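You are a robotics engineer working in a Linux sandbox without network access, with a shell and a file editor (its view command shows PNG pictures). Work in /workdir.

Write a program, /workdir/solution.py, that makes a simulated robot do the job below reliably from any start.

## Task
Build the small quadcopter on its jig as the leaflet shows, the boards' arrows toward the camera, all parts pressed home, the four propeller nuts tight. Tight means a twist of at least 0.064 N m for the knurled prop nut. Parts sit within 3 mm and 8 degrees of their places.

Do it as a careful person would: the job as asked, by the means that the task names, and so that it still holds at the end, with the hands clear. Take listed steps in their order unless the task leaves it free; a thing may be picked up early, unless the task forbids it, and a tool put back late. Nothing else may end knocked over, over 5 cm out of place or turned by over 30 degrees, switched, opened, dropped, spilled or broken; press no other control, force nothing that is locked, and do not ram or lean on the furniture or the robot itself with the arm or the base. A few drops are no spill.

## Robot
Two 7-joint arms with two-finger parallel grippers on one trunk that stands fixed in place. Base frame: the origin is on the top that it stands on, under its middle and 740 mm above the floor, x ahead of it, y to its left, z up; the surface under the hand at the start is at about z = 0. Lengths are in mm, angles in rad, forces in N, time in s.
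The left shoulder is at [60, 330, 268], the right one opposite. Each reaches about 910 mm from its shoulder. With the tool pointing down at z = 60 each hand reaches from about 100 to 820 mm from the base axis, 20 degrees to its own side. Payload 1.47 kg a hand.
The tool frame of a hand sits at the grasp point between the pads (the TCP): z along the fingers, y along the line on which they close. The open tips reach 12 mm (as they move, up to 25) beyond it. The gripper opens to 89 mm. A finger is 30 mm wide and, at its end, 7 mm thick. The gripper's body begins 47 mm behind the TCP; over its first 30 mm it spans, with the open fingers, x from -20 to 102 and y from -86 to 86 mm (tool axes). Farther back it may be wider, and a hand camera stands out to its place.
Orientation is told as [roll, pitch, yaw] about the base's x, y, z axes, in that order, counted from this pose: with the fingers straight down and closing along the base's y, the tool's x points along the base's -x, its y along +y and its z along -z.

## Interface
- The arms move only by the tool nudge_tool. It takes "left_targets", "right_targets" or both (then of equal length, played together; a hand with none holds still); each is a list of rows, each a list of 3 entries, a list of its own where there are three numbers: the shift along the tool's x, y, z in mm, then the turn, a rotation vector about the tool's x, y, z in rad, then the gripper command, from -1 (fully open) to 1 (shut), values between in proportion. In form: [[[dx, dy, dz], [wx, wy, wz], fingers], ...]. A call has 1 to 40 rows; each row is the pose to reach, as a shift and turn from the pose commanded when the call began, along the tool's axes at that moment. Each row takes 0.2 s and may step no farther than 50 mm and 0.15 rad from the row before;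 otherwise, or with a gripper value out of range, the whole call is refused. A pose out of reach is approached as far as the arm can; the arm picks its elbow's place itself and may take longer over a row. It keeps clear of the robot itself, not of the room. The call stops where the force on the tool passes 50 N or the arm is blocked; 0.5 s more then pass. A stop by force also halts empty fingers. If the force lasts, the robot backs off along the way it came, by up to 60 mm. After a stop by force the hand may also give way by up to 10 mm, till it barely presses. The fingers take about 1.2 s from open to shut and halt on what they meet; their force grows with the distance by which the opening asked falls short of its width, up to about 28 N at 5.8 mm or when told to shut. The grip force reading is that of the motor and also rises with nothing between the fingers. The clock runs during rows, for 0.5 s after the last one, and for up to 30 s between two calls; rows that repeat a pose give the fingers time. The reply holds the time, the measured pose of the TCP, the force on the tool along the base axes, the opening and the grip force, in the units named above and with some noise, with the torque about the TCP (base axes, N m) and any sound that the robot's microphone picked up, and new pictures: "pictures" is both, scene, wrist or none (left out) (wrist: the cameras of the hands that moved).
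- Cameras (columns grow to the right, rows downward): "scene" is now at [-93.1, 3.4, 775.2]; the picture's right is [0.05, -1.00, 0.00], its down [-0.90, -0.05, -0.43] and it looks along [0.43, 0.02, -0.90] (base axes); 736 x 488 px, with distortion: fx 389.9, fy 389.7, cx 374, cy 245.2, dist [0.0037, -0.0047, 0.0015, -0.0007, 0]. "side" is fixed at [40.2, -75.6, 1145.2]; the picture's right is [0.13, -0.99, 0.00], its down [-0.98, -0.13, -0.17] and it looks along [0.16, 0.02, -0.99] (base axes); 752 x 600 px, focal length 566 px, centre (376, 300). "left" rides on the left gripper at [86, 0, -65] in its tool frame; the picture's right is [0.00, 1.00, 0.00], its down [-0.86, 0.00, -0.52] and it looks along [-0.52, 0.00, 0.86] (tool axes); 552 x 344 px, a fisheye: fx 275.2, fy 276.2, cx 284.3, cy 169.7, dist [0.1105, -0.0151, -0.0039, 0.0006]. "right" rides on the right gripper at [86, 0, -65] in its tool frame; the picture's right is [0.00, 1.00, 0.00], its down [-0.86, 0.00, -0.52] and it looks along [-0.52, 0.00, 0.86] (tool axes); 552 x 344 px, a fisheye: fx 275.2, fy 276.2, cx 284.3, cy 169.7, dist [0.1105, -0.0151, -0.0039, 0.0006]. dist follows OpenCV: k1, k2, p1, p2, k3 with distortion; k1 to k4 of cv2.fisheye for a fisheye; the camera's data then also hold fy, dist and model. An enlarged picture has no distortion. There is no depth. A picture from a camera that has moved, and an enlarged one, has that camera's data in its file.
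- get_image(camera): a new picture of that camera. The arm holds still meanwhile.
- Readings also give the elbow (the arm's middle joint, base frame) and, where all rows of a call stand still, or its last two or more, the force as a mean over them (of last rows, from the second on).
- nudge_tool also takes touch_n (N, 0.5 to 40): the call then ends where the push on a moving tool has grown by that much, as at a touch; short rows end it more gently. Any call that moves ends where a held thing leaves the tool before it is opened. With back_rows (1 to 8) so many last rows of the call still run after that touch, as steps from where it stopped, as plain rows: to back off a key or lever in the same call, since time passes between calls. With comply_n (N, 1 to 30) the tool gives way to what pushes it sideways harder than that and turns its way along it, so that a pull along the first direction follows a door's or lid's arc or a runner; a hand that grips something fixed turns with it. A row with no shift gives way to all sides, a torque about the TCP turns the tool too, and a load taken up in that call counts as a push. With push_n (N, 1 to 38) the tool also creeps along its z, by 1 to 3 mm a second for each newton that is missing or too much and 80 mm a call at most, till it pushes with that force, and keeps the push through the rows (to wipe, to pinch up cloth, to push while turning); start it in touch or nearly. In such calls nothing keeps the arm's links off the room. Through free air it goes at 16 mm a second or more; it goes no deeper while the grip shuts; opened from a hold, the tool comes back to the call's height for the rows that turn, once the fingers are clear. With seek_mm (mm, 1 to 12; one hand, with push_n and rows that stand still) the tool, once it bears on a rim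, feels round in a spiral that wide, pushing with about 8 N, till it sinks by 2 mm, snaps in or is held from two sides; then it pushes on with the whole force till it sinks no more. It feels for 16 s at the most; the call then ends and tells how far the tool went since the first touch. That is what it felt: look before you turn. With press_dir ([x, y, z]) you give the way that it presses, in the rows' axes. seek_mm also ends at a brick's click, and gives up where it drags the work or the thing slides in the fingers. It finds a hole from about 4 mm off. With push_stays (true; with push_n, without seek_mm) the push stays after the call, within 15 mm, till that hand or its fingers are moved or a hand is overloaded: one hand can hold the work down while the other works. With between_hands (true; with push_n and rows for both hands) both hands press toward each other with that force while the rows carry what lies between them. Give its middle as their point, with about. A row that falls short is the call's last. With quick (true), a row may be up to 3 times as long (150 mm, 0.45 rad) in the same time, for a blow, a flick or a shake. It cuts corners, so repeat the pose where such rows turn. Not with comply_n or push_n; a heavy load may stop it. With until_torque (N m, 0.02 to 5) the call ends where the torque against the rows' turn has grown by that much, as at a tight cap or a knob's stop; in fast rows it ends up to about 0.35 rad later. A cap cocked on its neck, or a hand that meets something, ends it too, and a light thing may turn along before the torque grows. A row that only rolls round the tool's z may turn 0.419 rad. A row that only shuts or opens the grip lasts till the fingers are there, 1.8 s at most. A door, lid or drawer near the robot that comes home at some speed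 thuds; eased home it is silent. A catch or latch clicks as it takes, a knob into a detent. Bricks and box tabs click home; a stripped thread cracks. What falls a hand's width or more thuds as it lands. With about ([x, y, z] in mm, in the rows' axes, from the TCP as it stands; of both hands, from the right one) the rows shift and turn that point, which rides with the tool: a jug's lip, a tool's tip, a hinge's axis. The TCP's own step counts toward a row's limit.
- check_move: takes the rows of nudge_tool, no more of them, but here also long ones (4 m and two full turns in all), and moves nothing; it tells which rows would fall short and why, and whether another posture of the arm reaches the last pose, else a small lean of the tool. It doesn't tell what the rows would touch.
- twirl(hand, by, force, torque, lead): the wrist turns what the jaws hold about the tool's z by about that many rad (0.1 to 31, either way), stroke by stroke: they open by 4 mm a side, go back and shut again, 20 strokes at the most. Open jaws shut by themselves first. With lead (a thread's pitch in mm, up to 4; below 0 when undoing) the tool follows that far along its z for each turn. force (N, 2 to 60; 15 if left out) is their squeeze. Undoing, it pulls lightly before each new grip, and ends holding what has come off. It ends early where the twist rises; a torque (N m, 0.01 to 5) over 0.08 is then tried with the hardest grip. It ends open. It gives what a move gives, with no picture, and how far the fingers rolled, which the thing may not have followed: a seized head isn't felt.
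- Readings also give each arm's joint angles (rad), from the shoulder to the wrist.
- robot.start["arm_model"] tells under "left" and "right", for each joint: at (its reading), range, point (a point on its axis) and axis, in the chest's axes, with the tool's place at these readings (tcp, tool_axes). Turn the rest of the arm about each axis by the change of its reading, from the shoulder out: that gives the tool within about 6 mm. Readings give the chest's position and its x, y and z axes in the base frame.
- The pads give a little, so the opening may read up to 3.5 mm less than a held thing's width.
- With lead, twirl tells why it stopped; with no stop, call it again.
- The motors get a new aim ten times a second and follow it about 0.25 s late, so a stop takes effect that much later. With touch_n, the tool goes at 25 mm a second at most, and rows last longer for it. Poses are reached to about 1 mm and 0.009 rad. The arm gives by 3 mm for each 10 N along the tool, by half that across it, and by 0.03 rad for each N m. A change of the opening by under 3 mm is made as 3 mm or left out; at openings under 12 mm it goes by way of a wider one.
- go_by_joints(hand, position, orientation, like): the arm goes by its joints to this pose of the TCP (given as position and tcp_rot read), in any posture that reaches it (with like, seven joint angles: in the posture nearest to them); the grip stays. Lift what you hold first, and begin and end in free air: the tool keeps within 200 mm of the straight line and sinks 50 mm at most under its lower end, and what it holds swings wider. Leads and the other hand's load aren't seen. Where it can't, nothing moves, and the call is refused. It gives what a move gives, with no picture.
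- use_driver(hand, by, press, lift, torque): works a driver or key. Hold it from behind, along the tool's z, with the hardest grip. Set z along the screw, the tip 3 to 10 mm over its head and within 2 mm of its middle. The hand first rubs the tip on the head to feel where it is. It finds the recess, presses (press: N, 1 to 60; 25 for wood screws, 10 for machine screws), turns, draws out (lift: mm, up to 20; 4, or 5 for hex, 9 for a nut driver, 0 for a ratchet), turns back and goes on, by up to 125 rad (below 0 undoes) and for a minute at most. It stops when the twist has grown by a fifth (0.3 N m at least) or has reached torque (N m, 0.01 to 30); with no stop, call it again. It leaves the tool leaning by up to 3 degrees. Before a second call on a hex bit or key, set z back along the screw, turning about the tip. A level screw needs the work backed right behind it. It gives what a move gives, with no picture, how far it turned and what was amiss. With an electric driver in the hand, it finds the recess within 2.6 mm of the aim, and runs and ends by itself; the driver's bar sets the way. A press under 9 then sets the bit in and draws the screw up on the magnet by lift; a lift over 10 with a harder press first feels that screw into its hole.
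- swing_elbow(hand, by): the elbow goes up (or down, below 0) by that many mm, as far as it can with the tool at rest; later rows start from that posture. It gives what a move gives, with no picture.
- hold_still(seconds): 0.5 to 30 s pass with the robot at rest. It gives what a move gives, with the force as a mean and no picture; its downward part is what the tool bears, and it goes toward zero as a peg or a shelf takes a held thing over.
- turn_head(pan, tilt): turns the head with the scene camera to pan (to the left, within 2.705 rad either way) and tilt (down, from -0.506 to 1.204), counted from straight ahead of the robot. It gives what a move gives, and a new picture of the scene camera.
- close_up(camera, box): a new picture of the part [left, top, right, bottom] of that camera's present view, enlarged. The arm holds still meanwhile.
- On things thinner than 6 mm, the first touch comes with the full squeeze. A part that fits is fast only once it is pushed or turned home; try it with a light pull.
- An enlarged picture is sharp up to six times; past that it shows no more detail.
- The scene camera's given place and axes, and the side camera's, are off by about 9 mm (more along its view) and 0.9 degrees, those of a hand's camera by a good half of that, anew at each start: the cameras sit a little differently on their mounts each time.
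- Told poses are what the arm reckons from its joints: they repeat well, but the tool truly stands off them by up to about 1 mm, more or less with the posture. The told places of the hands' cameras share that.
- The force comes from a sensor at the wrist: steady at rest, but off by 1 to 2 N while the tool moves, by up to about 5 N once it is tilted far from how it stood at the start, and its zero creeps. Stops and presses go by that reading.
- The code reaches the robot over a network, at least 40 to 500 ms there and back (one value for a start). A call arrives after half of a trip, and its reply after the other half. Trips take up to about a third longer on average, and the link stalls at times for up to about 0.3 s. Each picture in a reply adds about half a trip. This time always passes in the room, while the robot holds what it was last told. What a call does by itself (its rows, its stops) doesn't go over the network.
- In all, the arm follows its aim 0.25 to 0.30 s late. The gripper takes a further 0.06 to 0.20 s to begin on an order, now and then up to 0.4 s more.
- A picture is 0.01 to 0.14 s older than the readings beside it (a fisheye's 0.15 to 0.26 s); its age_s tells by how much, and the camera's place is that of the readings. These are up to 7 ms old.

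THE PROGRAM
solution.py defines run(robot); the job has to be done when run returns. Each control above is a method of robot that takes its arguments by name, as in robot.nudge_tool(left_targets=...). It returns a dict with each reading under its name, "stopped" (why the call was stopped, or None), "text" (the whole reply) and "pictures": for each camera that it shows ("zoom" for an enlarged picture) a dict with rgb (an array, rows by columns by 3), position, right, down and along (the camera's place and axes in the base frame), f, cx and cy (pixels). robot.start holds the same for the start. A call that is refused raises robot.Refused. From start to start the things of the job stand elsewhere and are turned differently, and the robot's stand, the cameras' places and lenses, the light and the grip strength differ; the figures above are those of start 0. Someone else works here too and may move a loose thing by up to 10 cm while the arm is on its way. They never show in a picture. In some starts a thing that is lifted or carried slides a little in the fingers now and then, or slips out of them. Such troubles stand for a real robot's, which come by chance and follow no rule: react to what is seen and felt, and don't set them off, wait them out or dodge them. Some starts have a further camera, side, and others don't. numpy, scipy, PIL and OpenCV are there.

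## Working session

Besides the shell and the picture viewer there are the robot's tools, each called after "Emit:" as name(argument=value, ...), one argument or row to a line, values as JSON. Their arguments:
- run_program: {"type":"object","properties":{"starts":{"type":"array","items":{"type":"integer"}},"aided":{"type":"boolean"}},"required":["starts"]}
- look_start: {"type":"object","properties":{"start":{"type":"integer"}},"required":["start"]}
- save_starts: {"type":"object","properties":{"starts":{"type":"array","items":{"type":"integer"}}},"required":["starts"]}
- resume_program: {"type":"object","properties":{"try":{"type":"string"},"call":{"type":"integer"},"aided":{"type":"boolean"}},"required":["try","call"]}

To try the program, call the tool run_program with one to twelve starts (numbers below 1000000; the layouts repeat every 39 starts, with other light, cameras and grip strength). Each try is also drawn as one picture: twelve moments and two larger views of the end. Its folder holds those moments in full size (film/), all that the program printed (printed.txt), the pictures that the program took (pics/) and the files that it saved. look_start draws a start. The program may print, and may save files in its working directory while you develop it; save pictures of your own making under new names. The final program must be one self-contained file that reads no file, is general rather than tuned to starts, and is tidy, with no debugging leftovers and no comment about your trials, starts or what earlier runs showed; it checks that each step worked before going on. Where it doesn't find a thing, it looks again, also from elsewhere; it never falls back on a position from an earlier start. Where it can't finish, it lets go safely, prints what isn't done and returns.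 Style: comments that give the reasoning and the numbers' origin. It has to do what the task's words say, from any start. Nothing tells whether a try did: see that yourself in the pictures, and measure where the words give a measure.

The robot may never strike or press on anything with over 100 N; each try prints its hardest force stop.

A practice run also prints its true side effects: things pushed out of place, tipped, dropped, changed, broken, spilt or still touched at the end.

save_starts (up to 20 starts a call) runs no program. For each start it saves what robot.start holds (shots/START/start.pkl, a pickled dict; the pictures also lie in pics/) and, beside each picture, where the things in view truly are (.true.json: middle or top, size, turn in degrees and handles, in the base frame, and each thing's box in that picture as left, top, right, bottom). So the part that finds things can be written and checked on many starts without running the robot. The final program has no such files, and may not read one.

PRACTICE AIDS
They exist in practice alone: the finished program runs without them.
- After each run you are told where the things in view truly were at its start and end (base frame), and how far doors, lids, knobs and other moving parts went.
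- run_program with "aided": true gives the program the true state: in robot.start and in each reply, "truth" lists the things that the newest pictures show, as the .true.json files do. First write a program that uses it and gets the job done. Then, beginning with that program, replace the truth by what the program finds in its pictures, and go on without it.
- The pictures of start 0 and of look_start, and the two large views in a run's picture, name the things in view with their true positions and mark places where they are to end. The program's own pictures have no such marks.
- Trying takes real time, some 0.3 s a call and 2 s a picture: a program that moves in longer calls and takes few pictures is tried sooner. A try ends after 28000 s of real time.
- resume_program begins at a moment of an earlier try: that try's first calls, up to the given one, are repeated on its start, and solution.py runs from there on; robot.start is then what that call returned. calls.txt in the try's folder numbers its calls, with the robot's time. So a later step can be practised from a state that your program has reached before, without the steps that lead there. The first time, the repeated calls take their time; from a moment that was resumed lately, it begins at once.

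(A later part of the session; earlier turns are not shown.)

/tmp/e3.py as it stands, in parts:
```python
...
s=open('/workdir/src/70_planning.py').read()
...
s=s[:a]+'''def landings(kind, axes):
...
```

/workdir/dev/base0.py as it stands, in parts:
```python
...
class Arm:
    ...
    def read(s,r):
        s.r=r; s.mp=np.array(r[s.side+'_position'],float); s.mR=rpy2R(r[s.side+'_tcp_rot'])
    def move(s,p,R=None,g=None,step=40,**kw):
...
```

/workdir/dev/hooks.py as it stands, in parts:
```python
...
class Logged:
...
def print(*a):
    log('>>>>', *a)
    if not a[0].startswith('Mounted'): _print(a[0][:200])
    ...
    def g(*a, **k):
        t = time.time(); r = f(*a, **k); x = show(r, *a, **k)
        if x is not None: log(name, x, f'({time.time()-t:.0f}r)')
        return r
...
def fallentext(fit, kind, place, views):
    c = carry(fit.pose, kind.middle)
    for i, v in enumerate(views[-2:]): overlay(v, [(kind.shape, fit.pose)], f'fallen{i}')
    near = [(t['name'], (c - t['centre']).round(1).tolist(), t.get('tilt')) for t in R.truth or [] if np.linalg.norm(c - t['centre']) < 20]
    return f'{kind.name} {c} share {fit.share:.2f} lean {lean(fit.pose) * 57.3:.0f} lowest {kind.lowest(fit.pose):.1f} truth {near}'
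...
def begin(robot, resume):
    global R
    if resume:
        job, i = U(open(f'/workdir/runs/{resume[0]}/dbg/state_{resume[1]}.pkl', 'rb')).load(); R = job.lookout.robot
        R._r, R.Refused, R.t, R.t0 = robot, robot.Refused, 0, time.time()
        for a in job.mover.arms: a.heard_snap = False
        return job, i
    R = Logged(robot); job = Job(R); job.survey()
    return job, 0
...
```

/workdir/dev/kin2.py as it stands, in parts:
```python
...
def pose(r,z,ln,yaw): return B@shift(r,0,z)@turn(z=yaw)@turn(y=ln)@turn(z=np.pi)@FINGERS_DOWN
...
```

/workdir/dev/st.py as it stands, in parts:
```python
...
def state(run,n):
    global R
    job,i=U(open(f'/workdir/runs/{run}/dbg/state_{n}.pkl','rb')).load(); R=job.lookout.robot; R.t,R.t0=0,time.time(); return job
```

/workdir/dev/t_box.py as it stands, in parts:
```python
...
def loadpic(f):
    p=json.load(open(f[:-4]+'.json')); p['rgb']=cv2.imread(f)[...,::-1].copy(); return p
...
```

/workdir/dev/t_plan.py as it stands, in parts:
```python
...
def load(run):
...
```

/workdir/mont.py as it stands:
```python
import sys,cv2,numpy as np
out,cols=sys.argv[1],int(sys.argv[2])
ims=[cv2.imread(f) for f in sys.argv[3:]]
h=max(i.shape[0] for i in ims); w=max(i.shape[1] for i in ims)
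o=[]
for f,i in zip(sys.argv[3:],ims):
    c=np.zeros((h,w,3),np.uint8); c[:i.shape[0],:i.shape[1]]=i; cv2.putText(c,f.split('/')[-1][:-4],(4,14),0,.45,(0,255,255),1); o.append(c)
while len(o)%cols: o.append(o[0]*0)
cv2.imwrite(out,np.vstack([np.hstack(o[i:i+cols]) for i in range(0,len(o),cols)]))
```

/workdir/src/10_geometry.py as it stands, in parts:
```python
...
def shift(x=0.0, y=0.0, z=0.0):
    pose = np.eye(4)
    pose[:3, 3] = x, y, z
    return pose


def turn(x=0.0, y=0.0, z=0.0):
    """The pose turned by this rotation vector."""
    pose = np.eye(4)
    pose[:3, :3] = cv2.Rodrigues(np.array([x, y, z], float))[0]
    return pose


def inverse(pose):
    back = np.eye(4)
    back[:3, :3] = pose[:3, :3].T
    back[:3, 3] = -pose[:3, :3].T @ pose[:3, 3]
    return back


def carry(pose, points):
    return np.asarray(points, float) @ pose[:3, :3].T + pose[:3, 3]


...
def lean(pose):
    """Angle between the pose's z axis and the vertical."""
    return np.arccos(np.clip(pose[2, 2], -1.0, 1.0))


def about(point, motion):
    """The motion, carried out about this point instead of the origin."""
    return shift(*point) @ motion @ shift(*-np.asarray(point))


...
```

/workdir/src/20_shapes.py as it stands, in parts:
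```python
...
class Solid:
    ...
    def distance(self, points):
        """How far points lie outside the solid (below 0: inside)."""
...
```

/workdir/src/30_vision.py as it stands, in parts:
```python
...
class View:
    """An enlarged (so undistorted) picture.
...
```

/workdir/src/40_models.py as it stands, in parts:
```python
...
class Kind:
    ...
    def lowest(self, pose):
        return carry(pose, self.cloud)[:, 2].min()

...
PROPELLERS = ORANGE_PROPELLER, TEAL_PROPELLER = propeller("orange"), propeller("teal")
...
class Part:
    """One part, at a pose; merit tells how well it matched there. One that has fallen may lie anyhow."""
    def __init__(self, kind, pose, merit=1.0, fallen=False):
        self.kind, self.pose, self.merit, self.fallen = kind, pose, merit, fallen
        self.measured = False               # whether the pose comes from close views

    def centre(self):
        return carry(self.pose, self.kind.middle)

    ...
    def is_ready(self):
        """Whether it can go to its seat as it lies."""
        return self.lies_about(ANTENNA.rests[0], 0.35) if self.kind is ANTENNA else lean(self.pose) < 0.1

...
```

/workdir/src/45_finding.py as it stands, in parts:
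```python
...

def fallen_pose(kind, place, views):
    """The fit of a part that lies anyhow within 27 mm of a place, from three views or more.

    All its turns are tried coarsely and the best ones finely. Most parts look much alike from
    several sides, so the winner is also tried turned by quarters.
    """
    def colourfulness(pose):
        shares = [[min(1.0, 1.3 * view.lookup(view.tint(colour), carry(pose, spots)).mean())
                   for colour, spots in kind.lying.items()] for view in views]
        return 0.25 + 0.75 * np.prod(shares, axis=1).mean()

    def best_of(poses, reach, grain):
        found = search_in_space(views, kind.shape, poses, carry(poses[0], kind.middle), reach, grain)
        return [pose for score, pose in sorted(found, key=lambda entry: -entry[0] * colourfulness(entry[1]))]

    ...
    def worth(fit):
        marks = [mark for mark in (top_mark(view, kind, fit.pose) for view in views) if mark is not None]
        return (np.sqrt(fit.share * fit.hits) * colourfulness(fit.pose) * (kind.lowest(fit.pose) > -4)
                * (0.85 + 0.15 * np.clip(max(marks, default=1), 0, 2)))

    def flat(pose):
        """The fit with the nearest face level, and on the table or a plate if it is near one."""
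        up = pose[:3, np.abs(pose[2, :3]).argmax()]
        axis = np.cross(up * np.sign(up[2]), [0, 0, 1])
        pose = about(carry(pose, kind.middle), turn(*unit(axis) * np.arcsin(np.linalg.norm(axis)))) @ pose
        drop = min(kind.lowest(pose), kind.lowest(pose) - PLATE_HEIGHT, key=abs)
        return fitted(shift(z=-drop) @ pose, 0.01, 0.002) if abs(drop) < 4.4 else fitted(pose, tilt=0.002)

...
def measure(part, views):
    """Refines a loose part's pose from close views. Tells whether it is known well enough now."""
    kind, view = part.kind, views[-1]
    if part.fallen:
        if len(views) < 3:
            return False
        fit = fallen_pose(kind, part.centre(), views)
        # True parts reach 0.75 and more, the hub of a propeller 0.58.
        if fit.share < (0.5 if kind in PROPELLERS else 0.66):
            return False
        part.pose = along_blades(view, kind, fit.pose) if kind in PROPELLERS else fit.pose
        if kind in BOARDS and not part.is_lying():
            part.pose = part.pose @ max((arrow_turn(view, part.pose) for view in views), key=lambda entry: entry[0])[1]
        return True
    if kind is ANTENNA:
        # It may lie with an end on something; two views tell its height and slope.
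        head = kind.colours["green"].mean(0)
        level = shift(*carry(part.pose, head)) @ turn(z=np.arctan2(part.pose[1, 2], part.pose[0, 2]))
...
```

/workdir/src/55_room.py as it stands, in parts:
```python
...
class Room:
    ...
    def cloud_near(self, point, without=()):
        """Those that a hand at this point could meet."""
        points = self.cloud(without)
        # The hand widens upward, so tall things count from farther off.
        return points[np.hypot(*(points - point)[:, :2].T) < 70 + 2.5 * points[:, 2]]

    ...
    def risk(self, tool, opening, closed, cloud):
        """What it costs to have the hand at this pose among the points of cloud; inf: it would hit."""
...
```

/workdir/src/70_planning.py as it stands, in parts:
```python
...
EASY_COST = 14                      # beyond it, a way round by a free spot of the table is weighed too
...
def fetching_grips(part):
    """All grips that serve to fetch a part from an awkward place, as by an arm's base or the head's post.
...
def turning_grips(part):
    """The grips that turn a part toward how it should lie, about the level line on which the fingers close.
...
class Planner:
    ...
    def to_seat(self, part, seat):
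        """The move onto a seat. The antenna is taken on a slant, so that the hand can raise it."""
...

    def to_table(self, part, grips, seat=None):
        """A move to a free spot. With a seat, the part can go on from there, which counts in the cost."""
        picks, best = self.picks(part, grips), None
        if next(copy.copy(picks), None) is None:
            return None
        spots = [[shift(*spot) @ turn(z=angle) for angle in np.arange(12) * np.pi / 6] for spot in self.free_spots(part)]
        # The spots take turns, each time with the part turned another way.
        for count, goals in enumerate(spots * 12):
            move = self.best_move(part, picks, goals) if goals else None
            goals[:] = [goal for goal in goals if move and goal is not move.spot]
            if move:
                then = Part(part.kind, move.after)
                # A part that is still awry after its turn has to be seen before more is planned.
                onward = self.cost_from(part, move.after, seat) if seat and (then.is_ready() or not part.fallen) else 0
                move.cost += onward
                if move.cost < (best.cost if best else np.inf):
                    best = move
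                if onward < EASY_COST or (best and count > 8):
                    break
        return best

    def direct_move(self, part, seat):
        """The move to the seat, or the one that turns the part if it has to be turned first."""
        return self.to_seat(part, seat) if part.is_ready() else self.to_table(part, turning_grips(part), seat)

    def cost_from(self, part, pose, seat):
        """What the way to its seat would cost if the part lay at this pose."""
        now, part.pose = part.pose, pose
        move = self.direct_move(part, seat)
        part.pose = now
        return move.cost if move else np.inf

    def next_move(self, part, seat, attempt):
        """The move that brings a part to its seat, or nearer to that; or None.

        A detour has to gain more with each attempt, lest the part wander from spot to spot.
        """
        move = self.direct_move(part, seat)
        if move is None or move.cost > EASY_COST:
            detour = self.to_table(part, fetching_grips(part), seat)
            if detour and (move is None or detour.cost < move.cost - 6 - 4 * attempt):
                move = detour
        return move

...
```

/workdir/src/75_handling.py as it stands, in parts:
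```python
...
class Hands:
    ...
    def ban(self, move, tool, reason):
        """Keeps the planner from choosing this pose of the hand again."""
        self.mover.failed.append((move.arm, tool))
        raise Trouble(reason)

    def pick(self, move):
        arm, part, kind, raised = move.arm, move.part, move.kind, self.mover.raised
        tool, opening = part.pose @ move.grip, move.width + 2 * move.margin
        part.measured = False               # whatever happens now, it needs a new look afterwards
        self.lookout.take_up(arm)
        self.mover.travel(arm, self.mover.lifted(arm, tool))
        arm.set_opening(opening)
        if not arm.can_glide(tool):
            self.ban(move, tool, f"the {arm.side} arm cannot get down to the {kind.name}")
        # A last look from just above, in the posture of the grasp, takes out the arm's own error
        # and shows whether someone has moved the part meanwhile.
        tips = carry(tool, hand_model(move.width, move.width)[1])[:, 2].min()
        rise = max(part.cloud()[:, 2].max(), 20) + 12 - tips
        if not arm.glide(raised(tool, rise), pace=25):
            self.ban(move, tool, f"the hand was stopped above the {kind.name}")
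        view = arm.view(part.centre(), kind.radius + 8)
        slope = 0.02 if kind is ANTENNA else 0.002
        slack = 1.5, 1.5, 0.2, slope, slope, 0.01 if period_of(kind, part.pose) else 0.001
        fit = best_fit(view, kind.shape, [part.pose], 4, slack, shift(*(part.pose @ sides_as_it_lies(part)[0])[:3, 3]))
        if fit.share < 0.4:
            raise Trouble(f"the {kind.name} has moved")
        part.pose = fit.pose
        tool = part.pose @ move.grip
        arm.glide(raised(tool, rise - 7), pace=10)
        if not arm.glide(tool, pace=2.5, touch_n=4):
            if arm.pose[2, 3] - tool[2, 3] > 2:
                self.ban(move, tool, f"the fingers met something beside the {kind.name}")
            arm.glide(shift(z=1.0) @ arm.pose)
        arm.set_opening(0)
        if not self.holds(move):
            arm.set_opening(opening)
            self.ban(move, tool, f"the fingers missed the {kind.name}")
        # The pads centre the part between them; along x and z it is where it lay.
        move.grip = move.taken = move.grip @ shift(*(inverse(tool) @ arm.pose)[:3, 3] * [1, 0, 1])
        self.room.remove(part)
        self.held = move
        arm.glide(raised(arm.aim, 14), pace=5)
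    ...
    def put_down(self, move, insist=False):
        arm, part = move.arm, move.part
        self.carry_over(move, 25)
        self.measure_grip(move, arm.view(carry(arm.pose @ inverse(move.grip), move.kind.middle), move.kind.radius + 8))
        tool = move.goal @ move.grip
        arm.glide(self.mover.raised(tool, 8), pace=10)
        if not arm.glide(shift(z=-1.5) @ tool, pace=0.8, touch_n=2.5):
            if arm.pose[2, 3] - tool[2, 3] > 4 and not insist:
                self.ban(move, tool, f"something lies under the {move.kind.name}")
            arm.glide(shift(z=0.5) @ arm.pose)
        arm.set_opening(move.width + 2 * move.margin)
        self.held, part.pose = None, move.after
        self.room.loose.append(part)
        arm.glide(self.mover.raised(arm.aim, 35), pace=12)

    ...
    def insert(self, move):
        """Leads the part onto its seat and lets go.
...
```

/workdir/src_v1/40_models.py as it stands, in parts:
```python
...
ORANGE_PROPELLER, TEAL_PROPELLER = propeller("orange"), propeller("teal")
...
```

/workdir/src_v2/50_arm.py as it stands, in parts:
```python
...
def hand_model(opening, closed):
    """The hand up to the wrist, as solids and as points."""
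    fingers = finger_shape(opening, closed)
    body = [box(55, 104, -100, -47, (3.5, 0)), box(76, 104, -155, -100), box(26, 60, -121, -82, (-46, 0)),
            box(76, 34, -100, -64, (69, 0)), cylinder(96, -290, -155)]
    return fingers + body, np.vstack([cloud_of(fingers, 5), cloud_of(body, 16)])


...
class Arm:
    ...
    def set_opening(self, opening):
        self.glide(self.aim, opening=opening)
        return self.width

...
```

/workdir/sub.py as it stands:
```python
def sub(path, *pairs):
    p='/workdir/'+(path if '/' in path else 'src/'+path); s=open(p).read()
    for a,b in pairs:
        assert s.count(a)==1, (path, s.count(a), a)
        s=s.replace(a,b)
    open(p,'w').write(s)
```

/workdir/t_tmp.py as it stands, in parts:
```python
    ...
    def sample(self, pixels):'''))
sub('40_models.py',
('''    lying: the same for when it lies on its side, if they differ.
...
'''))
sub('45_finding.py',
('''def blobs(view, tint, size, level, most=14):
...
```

```bash
cd /workdir && cat sub.py && cat > /tmp/p1.py <<'EOF'
import sys; sys.path.insert(0,'/workdir')
from sub import sub
sub('45_finding.py',
('''def fallen_pose(kind, place, views):
    """The fit of a part that lies anyhow within 27 mm of a place, from three views or more.

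    All its turns are tried coarsely and the best ones finely. Most parts look much alike from
    several sides, so the winner is also tried turned by quarters.
    """
''','''def fallen_pose(part, views):
    """The fit of a part that lies anyhow within 27 mm of its place, from three views or more.

    All its turns are tried coarsely and the best ones finely. Most parts look much alike from
    several sides, so the winner is also tried turned by quarters. One that the hand has set down
    most likely faces the way it was left.
    """
    kind, place = part.kind, part.centre()

'''),
('''        return (np.sqrt(fit.share * fit.hits) * colourfulness(fit.pose) * (kind.lowest(fit.pose) > -4)
                * (0.85 + 0.15 * np.clip(max(marks, default=1), 0, 2)))
''','''        as_left = part.set_down and fit.pose[:3, 2] @ part.pose[:3, 2] > 0.8
        return (np.sqrt(fit.share * fit.hits) * colourfulness(fit.pose) * (kind.lowest(fit.pose) > -4)
                * (0.85 + 0.15 * np.clip(max(marks, default=1), 0, 2)) * (1 + 0.2 * as_left))
'''),
('if abs(drop) < 4.4 else','if abs(drop) < 2.5 else'),
('''        fit = fallen_pose(kind, part.centre(), views)
        # True parts reach 0.75 and more, the hub of a propeller 0.58.
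        if fit.share < (0.5 if kind in PROPELLERS else 0.66):
''','''        fit = fallen_pose(part, views)
        # Chance likenesses stay under 0.46. True parts reach 0.67 and more, the hub of a propeller 0.58.
        if fit.share < (0.5 if kind in PROPELLERS else 0.58):
'''))
sub('40_models.py',
('''        self.measured = False               # whether the pose comes from close views
''','''        self.measured = False               # whether the pose comes from close views
        self.set_down = False               # whether a hand has put it there
'''))
sub('70_planning.py',
('''    def to_table(self, part, grips, seat=None):
        """A move to a free spot. With a seat, the part can go on from there, which counts in the cost."""
''','''    def to_table(self, part, grips, onward=lambda pose: 0):
        """A move to a free spot. onward tells what it costs to go on from the part's pose there."""
'''),
('''                then = Part(part.kind, move.after)
                # A part that is still awry after its turn has to be seen before more is planned.
                onward = self.cost_from(part, move.after, seat) if seat and (then.is_ready() or not part.fallen) else 0
                move.cost += onward
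                if move.cost < (best.cost if best else np.inf):
                    best = move
                if onward < EASY_COST or (best and count > 8):
''','''                more = onward(move.after)
                move.cost += more
                if move.cost < (best.cost if best else np.inf):
                    best = move
                if more < EASY_COST or (best and count > 8):
'''),
('''        """The move to the seat, or the one that turns the part if it has to be turned first."""
        return self.to_seat(part, seat) if part.is_ready() else self.to_table(part, turning_grips(part), seat)
''','''        """The move to the seat, or the one that turns the part if it has to be turned first."""
        def onward(pose):
            # A part that is still awry after its turn has to be seen before more is planned.
            return self.cost_from(part, pose, seat) if Part(part.kind, pose).is_ready() else 0

        return self.to_seat(part, seat) if part.is_ready() else self.to_table(part, turning_grips(part), onward)
'''),
('''self.to_table(part, fetching_grips(part), seat)''','''self.to_table(part, fetching_grips(part), lambda pose: self.cost_from(part, pose, seat))'''))
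sub('75_handling.py',
('''            if arm.pose[2, 3] - tool[2, 3] > 2:
                self.ban(move, tool, f"the fingers met something beside the {kind.name}")
''','''            if arm.pose[2, 3] - tool[2, 3] > 2:
                part.fallen = True
                self.ban(move, tool, f"the fingers met something beside the {kind.name}")
'''),
('''            arm.set_opening(opening)
            self.ban(move, tool, f"the fingers missed the {kind.name}")
''','''            arm.set_opening(opening)
            part.fallen = True
            self.ban(move, tool, f"the fingers missed the {kind.name}")
'''),
('''        self.held, part.pose = None, move.after
''','''        self.held, part.pose, part.set_down = None, move.after, True
'''))
EOF
python3 /tmp/p1.py; cat dev/hooks.py; cat dev/st.py; cat dev/exp_rec.py; grep -l "cannot be gripped" runs/031_*/printed.txt
```

```text
def sub(path, *pairs):
    p='/workdir/'+(path if '/' in path else 'src/'+path); s=open(p).read()
    for a,b in pairs:
        assert s.count(a)==1, (path, s.count(a), a)
        s=s.replace(a,b)
    open(p,'w').write(s)


# ---- development hooks ----
import os, pickle, time, sys
np.set_printoptions(precision=2, suppress=True, linewidth=170)
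os.makedirs('dbg', exist_ok=True)
LOG = open('log.txt', 'a'); START = int(os.getcwd().split('start')[-1]) if 'start' in os.getcwd() else -1
class Logged:
    def __init__(s, robot, n=0, start=None): s._r = robot; s.n = n; s.start = start or robot.start; s.Refused = robot.Refused; s.t = 0; s.t0 = time.time(); s.truth = None
    def __getstate__(s): return {'n': s.n, 'start': s.start, 'truth': None}
    def __getattr__(s, name):
        if name.startswith('_'): raise AttributeError(name)
        f = getattr(s._r, name)
        def call(**k):
            t_before = s.t
            try: r = f(**k)
            except s.Refused as e: log('REFUSED', name, e); raise
            s.n += 1
            s.t = r.get('time_s', s.t)
            if r.get('truth'): s.truth = r['truth']
            if name == 'go_by_joints':
                q = np.array(r[k['hand'] + '_joint angles']); q0 = s.__dict__.setdefault('qs', {}).get(k['hand'])
                if q0 is not None: _print(s.n, round(s.t - t_before - min(30, time.process_time() - s.__dict__.get('cpu', 0)), 2), *np.round(q - q0, 2), *np.round(k['position']), *np.round(q - k['like'], 2), file=open('swings.txt', 'a'))
            s.cpu = time.process_time()
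            for h in ('left', 'right'):
                if h + '_joint angles' in r: s.__dict__.setdefault('qs', {})[h] = np.array(r[h + '_joint angles'])
            extra = [l for l in r['text'].split('\n') if l and not l.startswith(('left', 'right', 'chest', 'head', 'time_s', 'picture', 'truth')) and name not in ('close_up', 'turn_head', 'check_move') and 'every row is in reach' not in l and not ('touch_n' in k and 'has grown' in l)]
            if extra: log(name, [e[:170] for e in extra])
            if name == 'check_move' and 'short' in r['text'] and sys._getframe(1).f_code.co_name == 'can_glide': log(r['text'])
            return r
        return call
R = None
def log(*a): _print(f'[{R.n} {R.t:.0f}s {time.time()-R.t0:.0f}r]', *a, flush=True, file=LOG)
_print = print
def print(*a):
    log('>>>>', *a)
    if not a[0].startswith('Mounted'): _print(a[0][:200])
def overlay(view, items, name):
    im = np.clip(view.rgb * min(2.5, 110 / view.rgb.mean()), 0, 255).astype(np.uint8)
    for shape, pose in items:
        for u, v in view.edges_of(shape, pose, 1.0)[1]: cv2.circle(im, (int(u * 16), int(v * 16)), 10, (0, 255, 255), -1, cv2.LINE_AA, 4)
    cv2.imwrite(f'dbg/{R.n:04d}_{name}.jpg', im[..., ::-1])
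DEG = np.array([1, 1, 1, 57.3, 57.3, 57.3])
def logfit(who, fit, view, shape, pose, axes, more=''):
    ax = shift(*pose[:3, 3]) if axes is None else axes
    log(f'  fit {who} {fit.share:.2f}', as_step(inverse(ax) @ fit.pose @ inverse(pose) @ ax) * DEG, more); overlay(view, [(shape, fit.pose)], who)
_refine, _best_fit = refine, best_fit
def refine(views, shape, pose, slack, axes=None, *a, **k):
    fit = _refine(views, shape, pose, slack, axes, *a, **k); who = sys._getframe(1).f_code.co_name
    if who not in ('hand_eye', 'best_fit', '<listcomp>', 'measure_grip', 'fitted'): logfit(who, fit, views[-1], shape, pose, axes)
    return fit
def best_fit(view, shape, poses, reach, slack, axes=None):
    fit = _best_fit(view, shape, poses, reach, slack, axes); who = sys._getframe(1).f_code.co_name
    kind = next(k for k in KINDS if k.shape is shape)
    logfit(who, fit, view, shape, poses[0], axes, f'colour {colour_share(view, kind, fit.pose):.2f}')
    pickle.dump(dict(pose=view.pose, kind=KINDS.index(kind), poses=poses, reach=reach, slack=slack, axes=axes, who=who, wood=view.wood,
                     screens=[(s.is_round, s.pose, s.half, s.bore, s.edges) for s in view.screens], f=view.f, centre=view.centre,
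                     jpg=cv2.imencode('.png', view.rgb.astype(np.uint8))[1]), open(f'dbg/{R.n:04d}_{who}.pkl', 'wb'))
    return fit
_mg = Hands.measure_grip
def mg(move, view, **k):
    arm = move.arm; before = arm.pose @ inverse(move.taken); _mg(move, view, **k); after = arm.pose @ inverse(move.grip); pads = arm.pose @ shift(z=tip_reach(move.width) - 5)
    if move.kind is ANTENNA:
        share = _refine([view], ANTENNA.shape, after, [.001] * 6, reaches=(.4,)).share
        logfit('antenna', Fit(after, share, 0, None), view, ANTENNA.shape, before, pads, f'tip {(after - before)[:3, 3]} off goal {(after - move.goal)[:3, 3]}')
        pickle.dump(dict(pose=view.pose, kind=KINDS.index(ANTENNA), poses=[before], axes=pads, wood=view.wood, truth=R.truth, after=after,
                     screens=[(s.is_round, s.pose, s.half, s.bore, s.edges) for s in view.screens], f=view.f, centre=view.centre,
                     jpg=cv2.imencode('.png', view.rgb.astype(np.uint8))[1]), open(f'dbg/{R.n:04d}_antenna.pkl', 'wb'))
    for t in R.truth or []:
        c = carry(after, move.kind.middle)
        if np.linalg.norm(c - t['centre']) < 15: log('    truth', t['name'], 'error', c - t['centre'], 'tilt', t.get('tilt'), 'est', round(lean(after) * 57.3, 1))
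Hands.measure_grip = staticmethod(mg)
def traced(owner, name, show):
    f = getattr(owner, name) if not isinstance(owner, dict) else owner[name]
    static = not isinstance(owner, dict) and isinstance(owner.__dict__[name], staticmethod)
    def g(*a, **k):
        t = time.time(); r = f(*a, **k); x = show(r, *a, **k)
        if x is not None: log(name, x, f'({time.time()-t:.0f}r)')
        return r
    if isinstance(owner, dict): owner[name] = g
    else: setattr(owner, name, staticmethod(g) if static else g)
def brief(p): return f"{p.kind.name[:4]}{np.rint(p.centre()).astype(int).tolist()}{p.merit*100:.0f}{'F' * p.fallen}".replace(' ', '')
def movetext(m): return m and f"{m.arm.side} {brief(m.part)} cost {m.cost:.1f} w {m.width} margin {m.margin} lean {np.pi-lean(m.part.pose@m.grip):.2f}->{np.pi-lean(m.goal@m.grip):.2f} goal {m.goal[:3,3]} {'seat' if m.seat else f'TABLE {lean(m.part.pose)*57.3:.0f}>{lean(m.goal)*57.3:.0f}>{lean(m.after)*57.3:.0f}'}"
def glidetext(r, arm, *poses, **k):
    f = sys._getframe(2)
    if f.f_code.co_name == 'press' and 'idle' in f.f_locals:
        home = f.f_locals['home']; return f"    press {r} aim {(poses[-1] - home)[:3, 3]} at {(arm.pose - home)[:3, 3]} rot {as_step(arm.pose @ inverse(home))[3:] * 57.3} F {arm.force - f.f_locals['idle']} w {arm.width} {arm.reply['stopped'] or ''}"
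    if 'touch_n' in k or not r:
        return f"    {'ok  ' if r else 'stop'} touch {k.get('touch_n')} off {(arm.pose - poses[-1])[:3, 3]} F {arm.reply[arm.side + '_ft_force']} w {arm.width} sq {arm.squeeze}"
    if len(poses) == 3: return f'    twist {arm.twist} w {arm.width}'
traced(globals(), 'hand_eye', lambda r, *a: 'FAILED' if r is None else (as_step(inverse(HAND_CAMERA) @ r[0] @ HAND_CAMERA) * DEG, r[1][:3, 3], round(heading(r[1]) * 57.3, 2)))
traced(Lookout, 'take_in_scene', lambda r, b, *a: ' '.join(brief(p) for p in sorted(b.room.loose, key=lambda p: p.kind.name)))
traced(Lookout, 'look_round', lambda r, b, arm, pt, *a: f'{arm.side} {np.rint(pt)} ' + ' '.join(brief(p) for p in b.room.loose if np.linalg.norm(p.centre() - pt) < 140))
traced(Job, 'next_move', lambda r, *a: movetext(r) or 'none')
traced(Hands, 'pick', lambda r, j, m: f'width {m.arm.width} force {m.arm.squeeze}')
traced(Arm, 'glide', glidetext)
traced(Arm, 'swing', lambda r, arm, pose, q: None if r else f'FAILED to {pose[:3, 3]} at {arm.pose[:3, 3]}')
traced(Arm, 'twirl', lambda r, arm, **k: f'{r} at {arm.pose[:3, 3]}')
def fallentext(fit, kind, place, views):
    c = carry(fit.pose, kind.middle)
    for i, v in enumerate(views[-2:]): overlay(v, [(kind.shape, fit.pose)], f'fallen{i}')
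    near = [(t['name'], (c - t['centre']).round(1).tolist(), t.get('tilt')) for t in R.truth or [] if np.linalg.norm(c - t['centre']) < 20]
    return f'{kind.name} {c} share {fit.share:.2f} lean {lean(fit.pose) * 57.3:.0f} lowest {kind.lowest(fit.pose):.1f} truth {near}'
traced(globals(), 'fallen_pose', fallentext)
class P(pickle.Pickler):
    def persistent_id(s, o):
        if isinstance(o, Kind): return ('k', KINDS.index(o))
        if isinstance(o, Seat): return ('s', SEATS.index(o))
        if isinstance(o, type) and o.__name__ in globals() and globals()[o.__name__] is o: return ('c', o.__name__)
class U(pickle.Unpickler):
    def persistent_load(s, i): return KINDS[i[1]] if i[0] == 'k' else SEATS[i[1]] if i[0] == 's' else globals()[i[1]]
def checkpoint(job, i):
    room = job.mover.room
    for v in [x[0] for x in room.overviews + ([room.last_sight] if room.last_sight else [])]:
        v._fields, v._tints, v.rgb, v.smooth = {}, None, None, None
    job.lookout.head_view._fields, job.lookout.head_view._tints = {}, None
    P(open(f'dbg/state_{R.n}.pkl', 'wb')).dump((job, i))
    log('==== step', i, SEATS[i].name if i < len(SEATS) else 'end')
def begin(robot, resume):
    global R
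    if resume:
        job, i = U(open(f'/workdir/runs/{resume[0]}/dbg/state_{resume[1]}.pkl', 'rb')).load(); R = job.lookout.robot
        R._r, R.Refused, R.t, R.t0 = robot, robot.Refused, 0, time.time()
        for a in job.mover.arms: a.heard_snap = False
        return job, i
    R = Logged(robot); job = Job(R); job.survey()
    return job, 0
RESUME, STEPS = None, range(20)
def run(robot):
    job, first = begin(robot, RESUME)
    try:
        for i in STEPS:
            if i >= first: checkpoint(job, i); job.mount(SEATS[i])
    except (Trouble, Hopeless, robot.Refused) as reason:
        print(f'STOPPING at {i}: {reason}')
    try: job.withdraw()
    except Trouble as e: print(f'NOT PARKED {e}')
    log('==== end')
_nos = set()
traced(Arm, 'is_allowed', lambda r, arm, p, o: None if r or len(arm.allowed) in _nos or _nos.add(len(arm.allowed)) else f'NO {arm.side} {o} {p[:3, 3]} z {p[:3, 2]} x {p[:3, 0]}')
import sys, os, glob, time
os.makedirs('/tmp/off', exist_ok=True); os.chdir('/tmp/off')
exec(open('/workdir/dev/dv.py').read()); exec(open('/workdir/dev/hooks.py').read()); print=_print
def state(run,n):
    global R
    job,i=U(open(f'/workdir/runs/{run}/dbg/state_{n}.pkl','rb')).load(); R=job.lookout.robot; R.t,R.t0=0,time.time(); return job
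PLANS = {0: [BOARDS[0], NUT, BATTERY], 1: [BOARDS[1], PROPELLERS[1], GUARD], 2: [BOARDS[2], RECEIVER, NUT], 3: [CAMERA, DECK, PROPELLERS[1]],
         4: [NUT, ANTENNA, PROPELLERS[0]], 7: [BATTERY, RECEIVER, GUARD], 8: [CAMERA, PROPELLERS[0], NUT], 10: [BOARDS[1], BATTERY, DECK]}
def run(robot):
    job, _ = begin(robot, None)
    rng = np.random.default_rng(START + 100); mover, look, room, planner, hands = job.mover, job.lookout, job.mover.room, job.planner, job.hands
    for count, kind in enumerate(PLANS[START]):
        seat = next(s for s in SEATS if s.kind is kind); checkpoint(job, count); log('######', kind.name)
        try:
            part = look.find(kind)
            pick = next(planner.picks(part, upright_grips(part)), None)
            if pick is None: log('no pick'); continue
            _, arm, grip, margin = pick
            move = Move(0, arm, part, grip, margin, part.pose); hands.pick(move); load = carry(inverse(move.grip), kind.cloud)
            where = ('table', 'frame', 'table', 'rack', 'table')[(count + START) % 5]
            spot = next(planner.free_spots(part), None)
            if where == 'frame' or spot is None: spot = carry(room.frame, [*rng.uniform(-70, 70, 2), 0])
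            if where == 'rack': spot = list(room.rack.values())[0].pose[:3, 3] + rng.uniform(-20, 20, 3)
            ok = False
            for tilt in (rng.uniform(1.1, 1.5) if where == 'table' and kind is not GUARD else rng.uniform(0, 0.4), 0.6, 0):
                for yaw in rng.permutation(8) * np.pi / 4:
                    tool = shift(*spot[:2], 0) @ turn(z=yaw) @ turn(y=tilt) @ FINGERS_DOWN @ shift(z=-20)
                    tool = mover.lifted(arm, tool, load)
                    if room.clearance(carry(tool, mover.hand_points(arm.opening, load))) > 15 and mover.workable(arm, tool, 40): ok = True; break
                if ok: break
            mover.travel(arm, tool if ok else mover.lifted(arm, arm.aim, load), load)
            arm.set_opening(move.width + 10); R.hold_still(seconds=1.5); log('DROPPED', where, round(tilt, 2), arm.pose[:3, 3])
            hands.recover()
        except (Trouble, Hopeless) as e:
            log('TROUBLE in set-up', e); hands.recover(); continue
        mover.failed = []
        for attempt in range(6):
            try:
                move = job.next_move(seat, attempt)
                if move.seat: log('READY', brief(move.part)); break
                hands.pick(move); hands.put_down(move)
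            except Trouble as trouble:
                print(f'Trying anew: {trouble}.'); hands.recover()
            except Hopeless as e: print(f'HOPELESS {e}'); break
    job.withdraw(); log('==== end')
runs/031_start1/printed.txt
runs/031_start4/printed.txt
```

```bash
cd /workdir && python3 - <<'EOF'
import sys; sys.path.insert(0,'/workdir')
from sub import sub
sub('dev/hooks.py',('def fallentext(fit, kind, place, views):\n    c =','def fallentext(fit, part, views):\n    kind = part.kind; c ='))
EOF
grep -n -E "######|cannot be gripped|fallen_pose|DROPPED|READY|next_move|==== step" runs/031_start1/log.txt | cut -c1-220 | head -50; echo; grep -n -E "######|cannot be gripped|fallen_pose|DROPPED|READY|next_move|==== step" runs/031_start4/log.txt | cut -c1-220| tail -30; ls runs/031_start1/dbg/state* runs/031_start4/dbg/state*; cat dev/dv.py | head -30; cat dev/t_all.py
```

```text
4:[23 29s 81r] ==== step 0 speed control board at x 0, y 0 of the frame
5:[23 29s 81r] ###### flight control board
11:[44 78s 124r] DROPPED frame 0.31 [342.5 302.5 132.9]
15:[56 102s 190r] fallen_pose flight control board [337.8  300.51  22.55] share 0.88 lean 32 lowest 5.7 truth [('flight control board', [-0.2, 0.5, -0.5], 32)] (39r)
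17:[57 102s 200r] next_move left flig[338,301,23]100F cost 16.8 w 38 margin 2.5 lean 0.89->0.35 goal [236.92  21.12   0.  ] TABLE 32>0>0 (75r)
26:[86 164s 272r] fallen_pose flight control board [237.81  21.46   4.5 ] share 0.92 lean 0 lowest -0.0 truth [('flight control board', [0.8, 0.5, -0.5], 0)] (25r)
28:[87 164s 280r] next_move left flig[238,21,5]100F cost 4.5 w 38 margin 5.0 lean 0.00->0.00 goal [394.66 264.23  32.8 ] seat (45r)
29:[87 164s 280r] READY flig[238,21,5]100F
30:[87 164s 280r] ==== step 1 flight control board at x 0, y 0 of the frame
31:[87 164s 280r] ###### teal propeller
38:[105 207s 313r] DROPPED table 1.25 [188.8  48.5 147.2]
42:[120 233s 397r] fallen_pose teal propeller [89.91 37.33  4.5 ] share 0.76 lean 0 lowest -0.0 truth [('teal propeller', [-0.1, 0.3, -0.5], 0)] (42r)
46:[133 252s 416r] next_move left came[100,65,11]69 cost 17.2 w 19 margin 5.0 lean 0.20->0.20 goal [284.23 121.12   0.  ] TABLE 0>0>0 (103r)
55:[151 282s 441r] >>>> Trying anew: the teal propeller cannot be gripped.
56:[162 297s 492r] fallen_pose teal propeller [89.74 37.51  4.5 ] share 0.74 lean 0 lowest -0.0 truth [('teal propeller', [-0.3, 0.5, -0.5], 0)] (35r)
58:[163 297s 502r] >>>> Trying anew: the teal propeller cannot be gripped.
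59:[170 322s 559r] fallen_pose teal propeller [89.97 37.51  4.5 ] share 0.76 lean 0 lowest -0.0 truth [('teal propeller', [-0.0, 0.5, -0.5], 0)] (42r)
61:[171 322s 570r] >>>> Trying anew: the teal propeller cannot be gripped.
62:[178 347s 624r] fallen_pose teal propeller [89.91 37.53  4.5 ] share 0.73 lean 0 lowest -0.0 truth [('teal propeller', [-0.1, 0.5, -0.5], 0)] (38r)
64:[179 347s 635r] >>>> Trying anew: the teal propeller cannot be gripped.
65:[185 370s 668r] fallen_pose teal propeller [89.89 37.49  4.5 ] share 0.77 lean 0 lowest -0.0 truth [('teal propeller', [-0.1, 0.5, -0.5], 0)] (18r)
67:[186 370s 678r] >>>> Trying anew: the teal propeller cannot be gripped.
68:[186 370s 678r] ==== step 2 video board at x 0, y 0 of the frame
69:[186 370s 678r] ###### guard
75:[204 410s 709r] DROPPED rack 0.23 [448.6 -96.7 141.2]
79:[216 431s 780r] fallen_pose guard [ 452.09 -102.62   32.25] share 0.78 lean 11 lowest 9.0 truth [('propeller guard', [0.1, 1.4, 0.2], 11)] (45r)
81:[217 431s 800r] next_move left guar[452,-103,32]100F cost 13.0 w 28.6 margin 5.0 lean 0.40->0.20 goal [215.6  198.23   0.  ] TABLE 11>0>0 (89r)
90:[244 505s 888r] fallen_pose guard [216.36 198.06  15.  ] share 0.84 lean 0 lowest -0.1 truth [('propeller guard', [0.4, 0.1, 0.0], 0)] (42r)
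92:[245 505s 903r] next_move left guar[216,198,15]100F cost 6.0 w 28.6 margin 5.0 lean 0.00->0.00 goal [321.54 213.15  21.4 ] seat (72r)
93:[245 505s 903r] READY guar[216,198,15]100F

5:[26 41s 98r] ###### nut
17:[49 93s 143r] DROPPED table 1.44 [ 203.1 -126.3  148.4]
21:[63 120s 192r] fallen_pose nut [275.78 -96.57   8.1 ] share 0.71 lean 90 lowest -0.0 truth [('knurled prop nut', [-0.2, 0.4, 0.1], 90)] (21r)
23:[64 120s 206r] next_move left nut[276,-97,8]100F cost 41.3 w 16.2 margin 5.0 lean 0.13->0.12 goal [ 228.77 -122.85    8.1 ] TABLE 90>90>90 (63r)
32:[89 173s 255r] fallen_pose nut [ 223.15 -125.84    8.1 ] share 0.77 lean 90 lowest -0.0 truth [('knurled prop nut', [0.2, 1.2, 0.1], 90)] (7r)
34:[90 173s 262r] next_move left nut[223,-126,8]100F cost 14.5 w 16.2 margin 5.0 lean 0.13->1.03 goal [356.78 249.89   2.58] TABLE 90>24>0 (26r)
43:[119 232s 327r] fallen_pose nut [357.04 248.79   7.  ] share 0.88 lean 0 lowest -0.0 truth [('knurled prop nut', [0.0, 0.8, 0.0], 0)] (17r)
45:[120 232s 333r] next_move left nut[357,249,7]100F cost 1.0 w 16.3 margin 5.0 lean 0.00->0.00 goal [271.62 -36.93  46.4 ] seat (38r)
46:[120 232s 333r] READY nut[357,249,7]100F
47:[120 232s 333r] ==== step 1 flight control board at x 0, y 0 of the frame
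48:[120 232s 333r] ###### antenna
62:[141 277s 374r] DROPPED table 1.4 [ 287.5 -160.5  144.8]
66:[154 305s 428r] fallen_pose antenna [ 307.3  -100.72    8.25] share 0.81 lean 90 lowest -0.1 truth [('antenna', [0.3, 0.3, -0.8], 91)] (20r)
68:[155 305s 434r] next_move left ante[307,-101,8]100F cost 7.6 w 16.6 margin 5.0 lean 1.03->0.55 goal [430.52  -5.16  21.4 ] seat (59r)
69:[155 305s 434r] READY ante[307,-101,8]100F
70:[155 305s 434r] ==== step 2 video board at x 0, y 0 of the frame
71:[155 305s 434r] ###### orange propeller
77:[171 341s 462r] DROPPED frame 0.22 [309.5  83.6 135.5]
81:[183 363s 524r] fallen_pose orange propeller [350.07  57.26  17.79] share 0.81 lean 24 lowest 2.3 truth [('orange propeller', [0.1, 0.3, 0.8], 24)] (36r)
83:[184 363s 648r] >>>> Trying anew: the orange propeller cannot be gripped.
84:[190 417s 700r] fallen_pose orange propeller [349.91  57.52  16.43] share 0.79 lean 24 lowest 4.1 truth [('orange propeller', [-0.1, 0.5, -0.6], 24)] (14r)
86:[191 417s 742r] >>>> Trying anew: the orange propeller cannot be gripped.
87:[197 472s 784r] fallen_pose orange propeller [349.93  57.34  16.2 ] share 0.75 lean 24 lowest 2.1 truth [('orange propeller', [-0.1, 0.3, -0.8], 24)] (12r)
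89:[198 472s 826r] >>>> Trying anew: the orange propeller cannot be gripped.
90:[204 522s 866r] fallen_pose orange propeller [349.99  57.17  16.54] share 0.82 lean 24 lowest 2.6 truth [('orange propeller', [-0.0, 0.2, -0.5], 24)] (12r)
92:[205 522s 905r] >>>> Trying anew: the orange propeller cannot be gripped.
93:[211 575s 941r] fallen_pose orange propeller [350.24  56.96  18.43] share 0.75 lean 24 lowest 4.4 truth [('orange propeller', [0.2, -0.0, 1.4], 24)] (11r)
95:[212 575s 981r] >>>> Trying anew: the orange propeller cannot be gripped.
96:[218 630s 1020r] fallen_pose orange propeller [349.96  56.99  16.78] share 0.84 lean 25 lowest 2.4 truth [('orange propeller', [-0.0, -0.0, -0.2], 24)] (12r)
98:[219 630s 1062r] >>>> Trying anew: the orange propeller cannot be gripped.
runs/031_start1/dbg/state_186.pkl
runs/031_start1/dbg/state_23.pkl
runs/031_start1/dbg/state_87.pkl
runs/031_start4/dbg/state_120.pkl
runs/031_start4/dbg/state_155.pkl
runs/031_start4/dbg/state_26.pkl
import sys,glob,json,pickle,os
for f in sorted(glob.glob('/workdir/src/*.py')): exec(compile(open(f).read(),f,'exec'))
np.set_printoptions(precision=2,suppress=True,linewidth=160)
def loadpic(f):
    p=json.load(open(f[:-4]+'.json')); p['rgb']=cv2.imread(f)[...,::-1].copy(); return p
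def draw(view,items,up=1,crop=None,gain=1.0):
    im=cv2.resize(np.clip(view.rgb*gain,0,255).astype(np.uint8),None,fx=up,fy=up,interpolation=cv2.INTER_CUBIC)
    for shape,pose in items:
        _,px,_=view.edges_of(shape,pose,1.0)
        for u,v in (px+.5)*up-.5: cv2.circle(im,(int(u*16),int(v*16)),12,(0,255,255),-1,cv2.LINE_AA,4)
    return im
def save(ims,cols=3,name='/workdir/v/a.png'):
    h=max(i.shape[0] for i in ims); w=max(i.shape[1] for i in ims); o=[]
    for i in ims:
        c=np.zeros((h,w,3),np.uint8); c[:i.shape[0],:i.shape[1]]=i; o.append(c)
    while len(o)%cols: o.append(o[0]*0)
    cv2.imwrite(name,np.vstack([np.hstack(o[i:i+cols]) for i in range(0,len(o),cols)])[...,::-1])
def fitdims(build,dims,obs,free=None,rounds=(1.2,.8,.6,.4,.3,.3),slack=(5,5,5,.05,.05,.05),prior=1.0,verbose=True):
    """obs: list of [views, pose, (slack)]; joint fit of the dims and the poses."""
    dims=dict(dims); free=list(free or dims); d0=np.array([dims[k] for k in free]); n=len(free)
    steps=[np.zeros(6) for o in obs]; base=[o[1].copy() for o in obs]
    def P(i,s): return shift(*base[i][:3,3])@as_pose(s)@shift(*-base[i][:3,3])@base[i]
    def pts(sh,eye): 
        c=[c for s in sh for c in s.outline(eye,.7)]; return np.vstack([a for a,b in c])
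    for reach in rounds:
        H=np.zeros((n+6*len(obs),)*2); g=np.zeros(len(H)); sh=build(dims); errs=[]
        shs=[build({**dims,k:dims[k]+1e-4}) for k in free]
        for i,o in enumerate(obs):
            pose=P(i,steps[i])
            for v in o[0]:
__name__='x'; exec(open('/workdir/dev/t_plan.py').read())
F=pickle.load(open('/workdir/dev/frames.pkl','rb'))
find_leaflet=lambda v,t: t@shift(-199)
class Stub:
    Refused=Exception
def load(run):
    global R
    s=int(run.split('start')[1]); st=Stub(); st.start=pickle.load(open(f'/workdir/shots/{s}/start.pkl','rb')); R=Logged(st); job=Job(R); f=F[s].copy()
    for c in ((344.5,13.2),(393.7,263.5)):
        if np.linalg.norm(f[:2,3]-c)<35: f=shift(*c,21.4)@turn(z=np.radians(167.3))
    room=job.mover.room=job.lookout.room=Room(f,None,[a.kin.base for a in job.mover.arms])
    room.seen_free=lambda p: np.ones(len(p),bool)
    rng=np.random.default_rng(s)
    for t in truth(s):
        k=next(k for k in KINDS if NAME.get(k.name,k.name)==t['name']); yaw=np.radians(t['yaw'])-np.pi/2*(k in (CAMERA,DECK,BATTERY))
        if k is ANTENNA:
            for _ in range(40):
                p=turn(z=rng.uniform(0,6.3))@k.rests[0]; p=Part(k,shift(*(np.array(t['centre'])-carry(p,k.middle))[:2])@p)
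                if all(np.linalg.norm(carry(p.pose,[[0,0,0],[0,0,20],[0,0,45],[0,0,66]])[:,:2]-o['centre'][:2],axis=1).min()>max(o['size'][:2])*.5+6 for o in truth(s) if o is not t and o['name']!='antenna'): break
            room.add(p); continue
        p=turn(z=yaw)@k.rests[0]; room.add(Part(k,shift(*(np.array(t['centre'])-carry(p,k.middle))[:2])@p))
    job.planner=Planner(job.mover); return job
_p=_print
def _print(*a,**k):
    if a[0].startswith('x_'): _p(a[0][7:],end=' ')
    else: _p(' '.join(w for w in a[1].split() if 'NOPLAN' in w or '[' in w or w.count('>')>1 or max(map(int,__import__('re').findall(r':[lr](\d+)',w)),default=0)>16),flush=True)
for s in sys.argv[1:]: simulate('x_start'+s)
```

```bash
cd /workdir && ls runs/031_start4/dbg | tail -14; ls runs/031_start4/pics | tail -12; python3 mont.py v/a.png 2 runs/031_start4/dbg/0218_fallen0.jpg runs/031_start4/dbg/0218_fallen1.jpg
```

```text
0183_fallen1.jpg
0190_fallen0.jpg
0190_fallen1.jpg
0197_fallen0.jpg
0197_fallen1.jpg
0204_fallen0.jpg
0204_fallen1.jpg
0211_fallen0.jpg
0211_fallen1.jpg
0218_fallen0.jpg
0218_fallen1.jpg
state_120.pkl
state_155.pkl
state_26.pkl
253_zoom.json
253_zoom.png
254_zoom.json
254_zoom.png
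257_zoom.json
257_zoom.png
259_zoom.json
259_zoom.png
261_zoom.json
261_zoom.png
262_zoom.json
262_zoom.png
```

View /workdir/v/a.png

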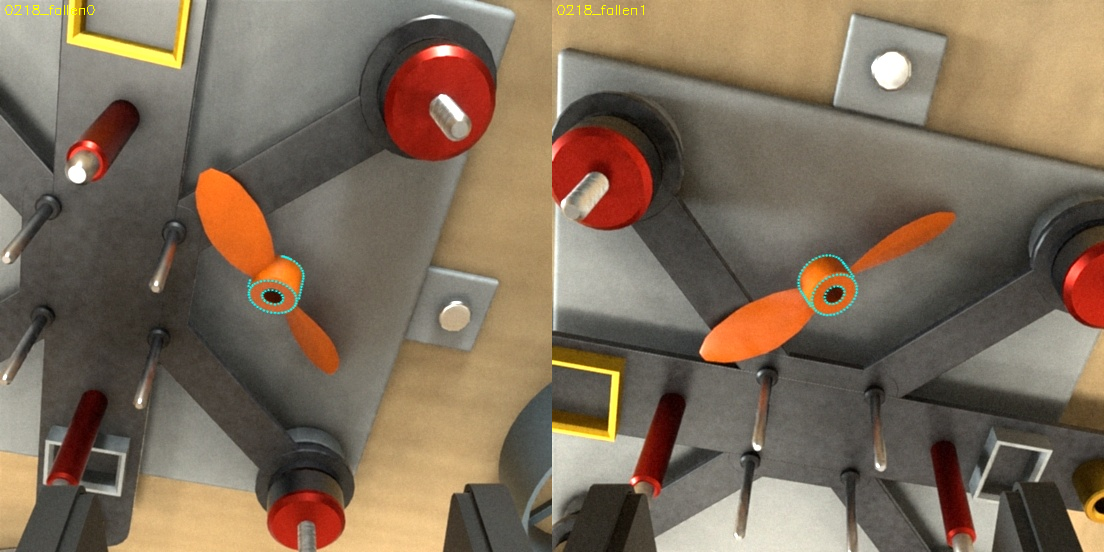

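```bash
cd /workdir && cat > dev/t_lean.py <<'EOF'
exec(open('/workdir/dev/st.py').read())
job=state('031_start4',155); room=job.mover.room; mover=job.mover
for a in mover.arms: a.is_allowed=lambda p,o: True
arm=mover.arms[0]
views=[]
for n in (257,259,261):
    pic=loadpic(f'/workdir/runs/031_start4/pics/{n}_zoom.png'); v=View(pic,wood=arm.wood); views.append(v)
    print(n, v.eye, v.f)
for p in room.loose: p.set_down=False
kind=ORANGE_PROPELLER
part=Part(kind,shift(350,57,12),1.0,True)
t=time.time(); ok=measure(part,views); print(ok,part.pose,part.centre(),kind.lowest(part.pose),time.time()-t)
part.pose=shift(*(np.array([350,57,17])-part.centre()))@part.pose
pickle.dump(part.pose,open('/tmp/lean.pkl','wb'))
grips=turning_grips(part); print(len(grips))
cloud=room.cloud_near(part.centre(),[part])
r=[room.risk(part.pose@g.pose,g.width+5,g.width,cloud) for g in grips]; print(np.sort(r)[:10])
EOF
export OMP_NUM_THREADS=1 OPENBLAS_NUM_THREADS=1; python3 dev/t_lean.py
```

```text
257 [429.6  24.3 199.8] 726.3
259 [263.6  57.5 199.1] 724.2
261 [350.1 143.8 199.5] 725.9
True [[  0.85   0.37  -0.37 350.99]
 [  0.46  -0.87   0.18  57.  ]
 [ -0.25  -0.32  -0.91  24.49]
 [  0.     0.     0.     1.  ]] [349.34  57.83  20.39] 5.700882054208883 13.542896032333374
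259
[inf inf inf inf inf inf inf inf inf inf]
```

```bash
cd /workdir && cat > dev/t_lean2.py <<'EOF'
exec(open('/workdir/dev/st.py').read())
job=state('031_start4',155); room=job.mover.room; mover=job.mover
for a in mover.arms: a.is_allowed=lambda p,o: True
kind=ORANGE_PROPELLER
pose=pickle.load(open('/tmp/lean.pkl','rb'))@about(kind.middle,turn(x=np.pi))
part=Part(kind,pose,1.0,True); print(pose, kind.lowest(pose))
room.seen_free=lambda p: np.ones(len(p),bool)
grips=turning_grips(part); print(len(grips))
cloud=room.cloud_near(part.centre(),[part])
for back in (0,1,2,3,4,5):
    r=[room.risk(part.pose@g.pose@shift(z=-back),g.width+5,g.width,cloud) for g in grips]; print(back,np.sort(r)[:5], np.isfinite(r).sum())
for g in sorted(grips,key=lambda g:g.cost)[:8]:
    tool=part.pose@g.pose; solids,pts=hand_model(g.width+5,g.width); c=carry(inverse(tool),cloud)
    d=np.min([s.distance(c) for s in solids],axis=0); print(round(g.cost,1), round(np.pi-lean(tool),2), carry(tool,pts)[:,2].min().round(1), d.min().round(1), cloud[d.argmin()])
EOF
export OMP_NUM_THREADS=1 OPENBLAS_NUM_THREADS=1; python3 dev/t_lean2.py
```

```text
[[  0.85  -0.37   0.37 348.35]
 [  0.46   0.87  -0.18  57.83]
 [ -0.25   0.32   0.91  12.9 ]
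 [  0.     0.     0.     1.  ]] 2.3120939727482686
832
0 [inf inf inf inf inf] 0
1 [inf inf inf inf inf] 0
2 [inf inf inf inf inf] 0
3 [inf inf inf inf inf] 0
4 [inf inf inf inf inf] 0
5 [inf inf inf inf inf] 0
2.4 0.33 4.9 -6.8 [363.72  24.47  52.9 ]
2.4 0.33 4.9 -6.8 [363.72  24.47  52.9 ]
2.6 0.35 3.9 -6.7 [380.06   4.52  57.6 ]
2.6 0.35 3.9 -6.7 [380.06   4.52  57.6 ]
2.7 0.35 3.9 -3.7 [351.17  34.29  21.4 ]
2.7 0.35 3.9 -3.7 [351.17  34.29  21.4 ]
2.9 0.33 4.9 -6.8 [363.72  24.47  52.9 ]
2.9 0.33 4.9 -6.8 [363.72  24.47  52.9 ]
```

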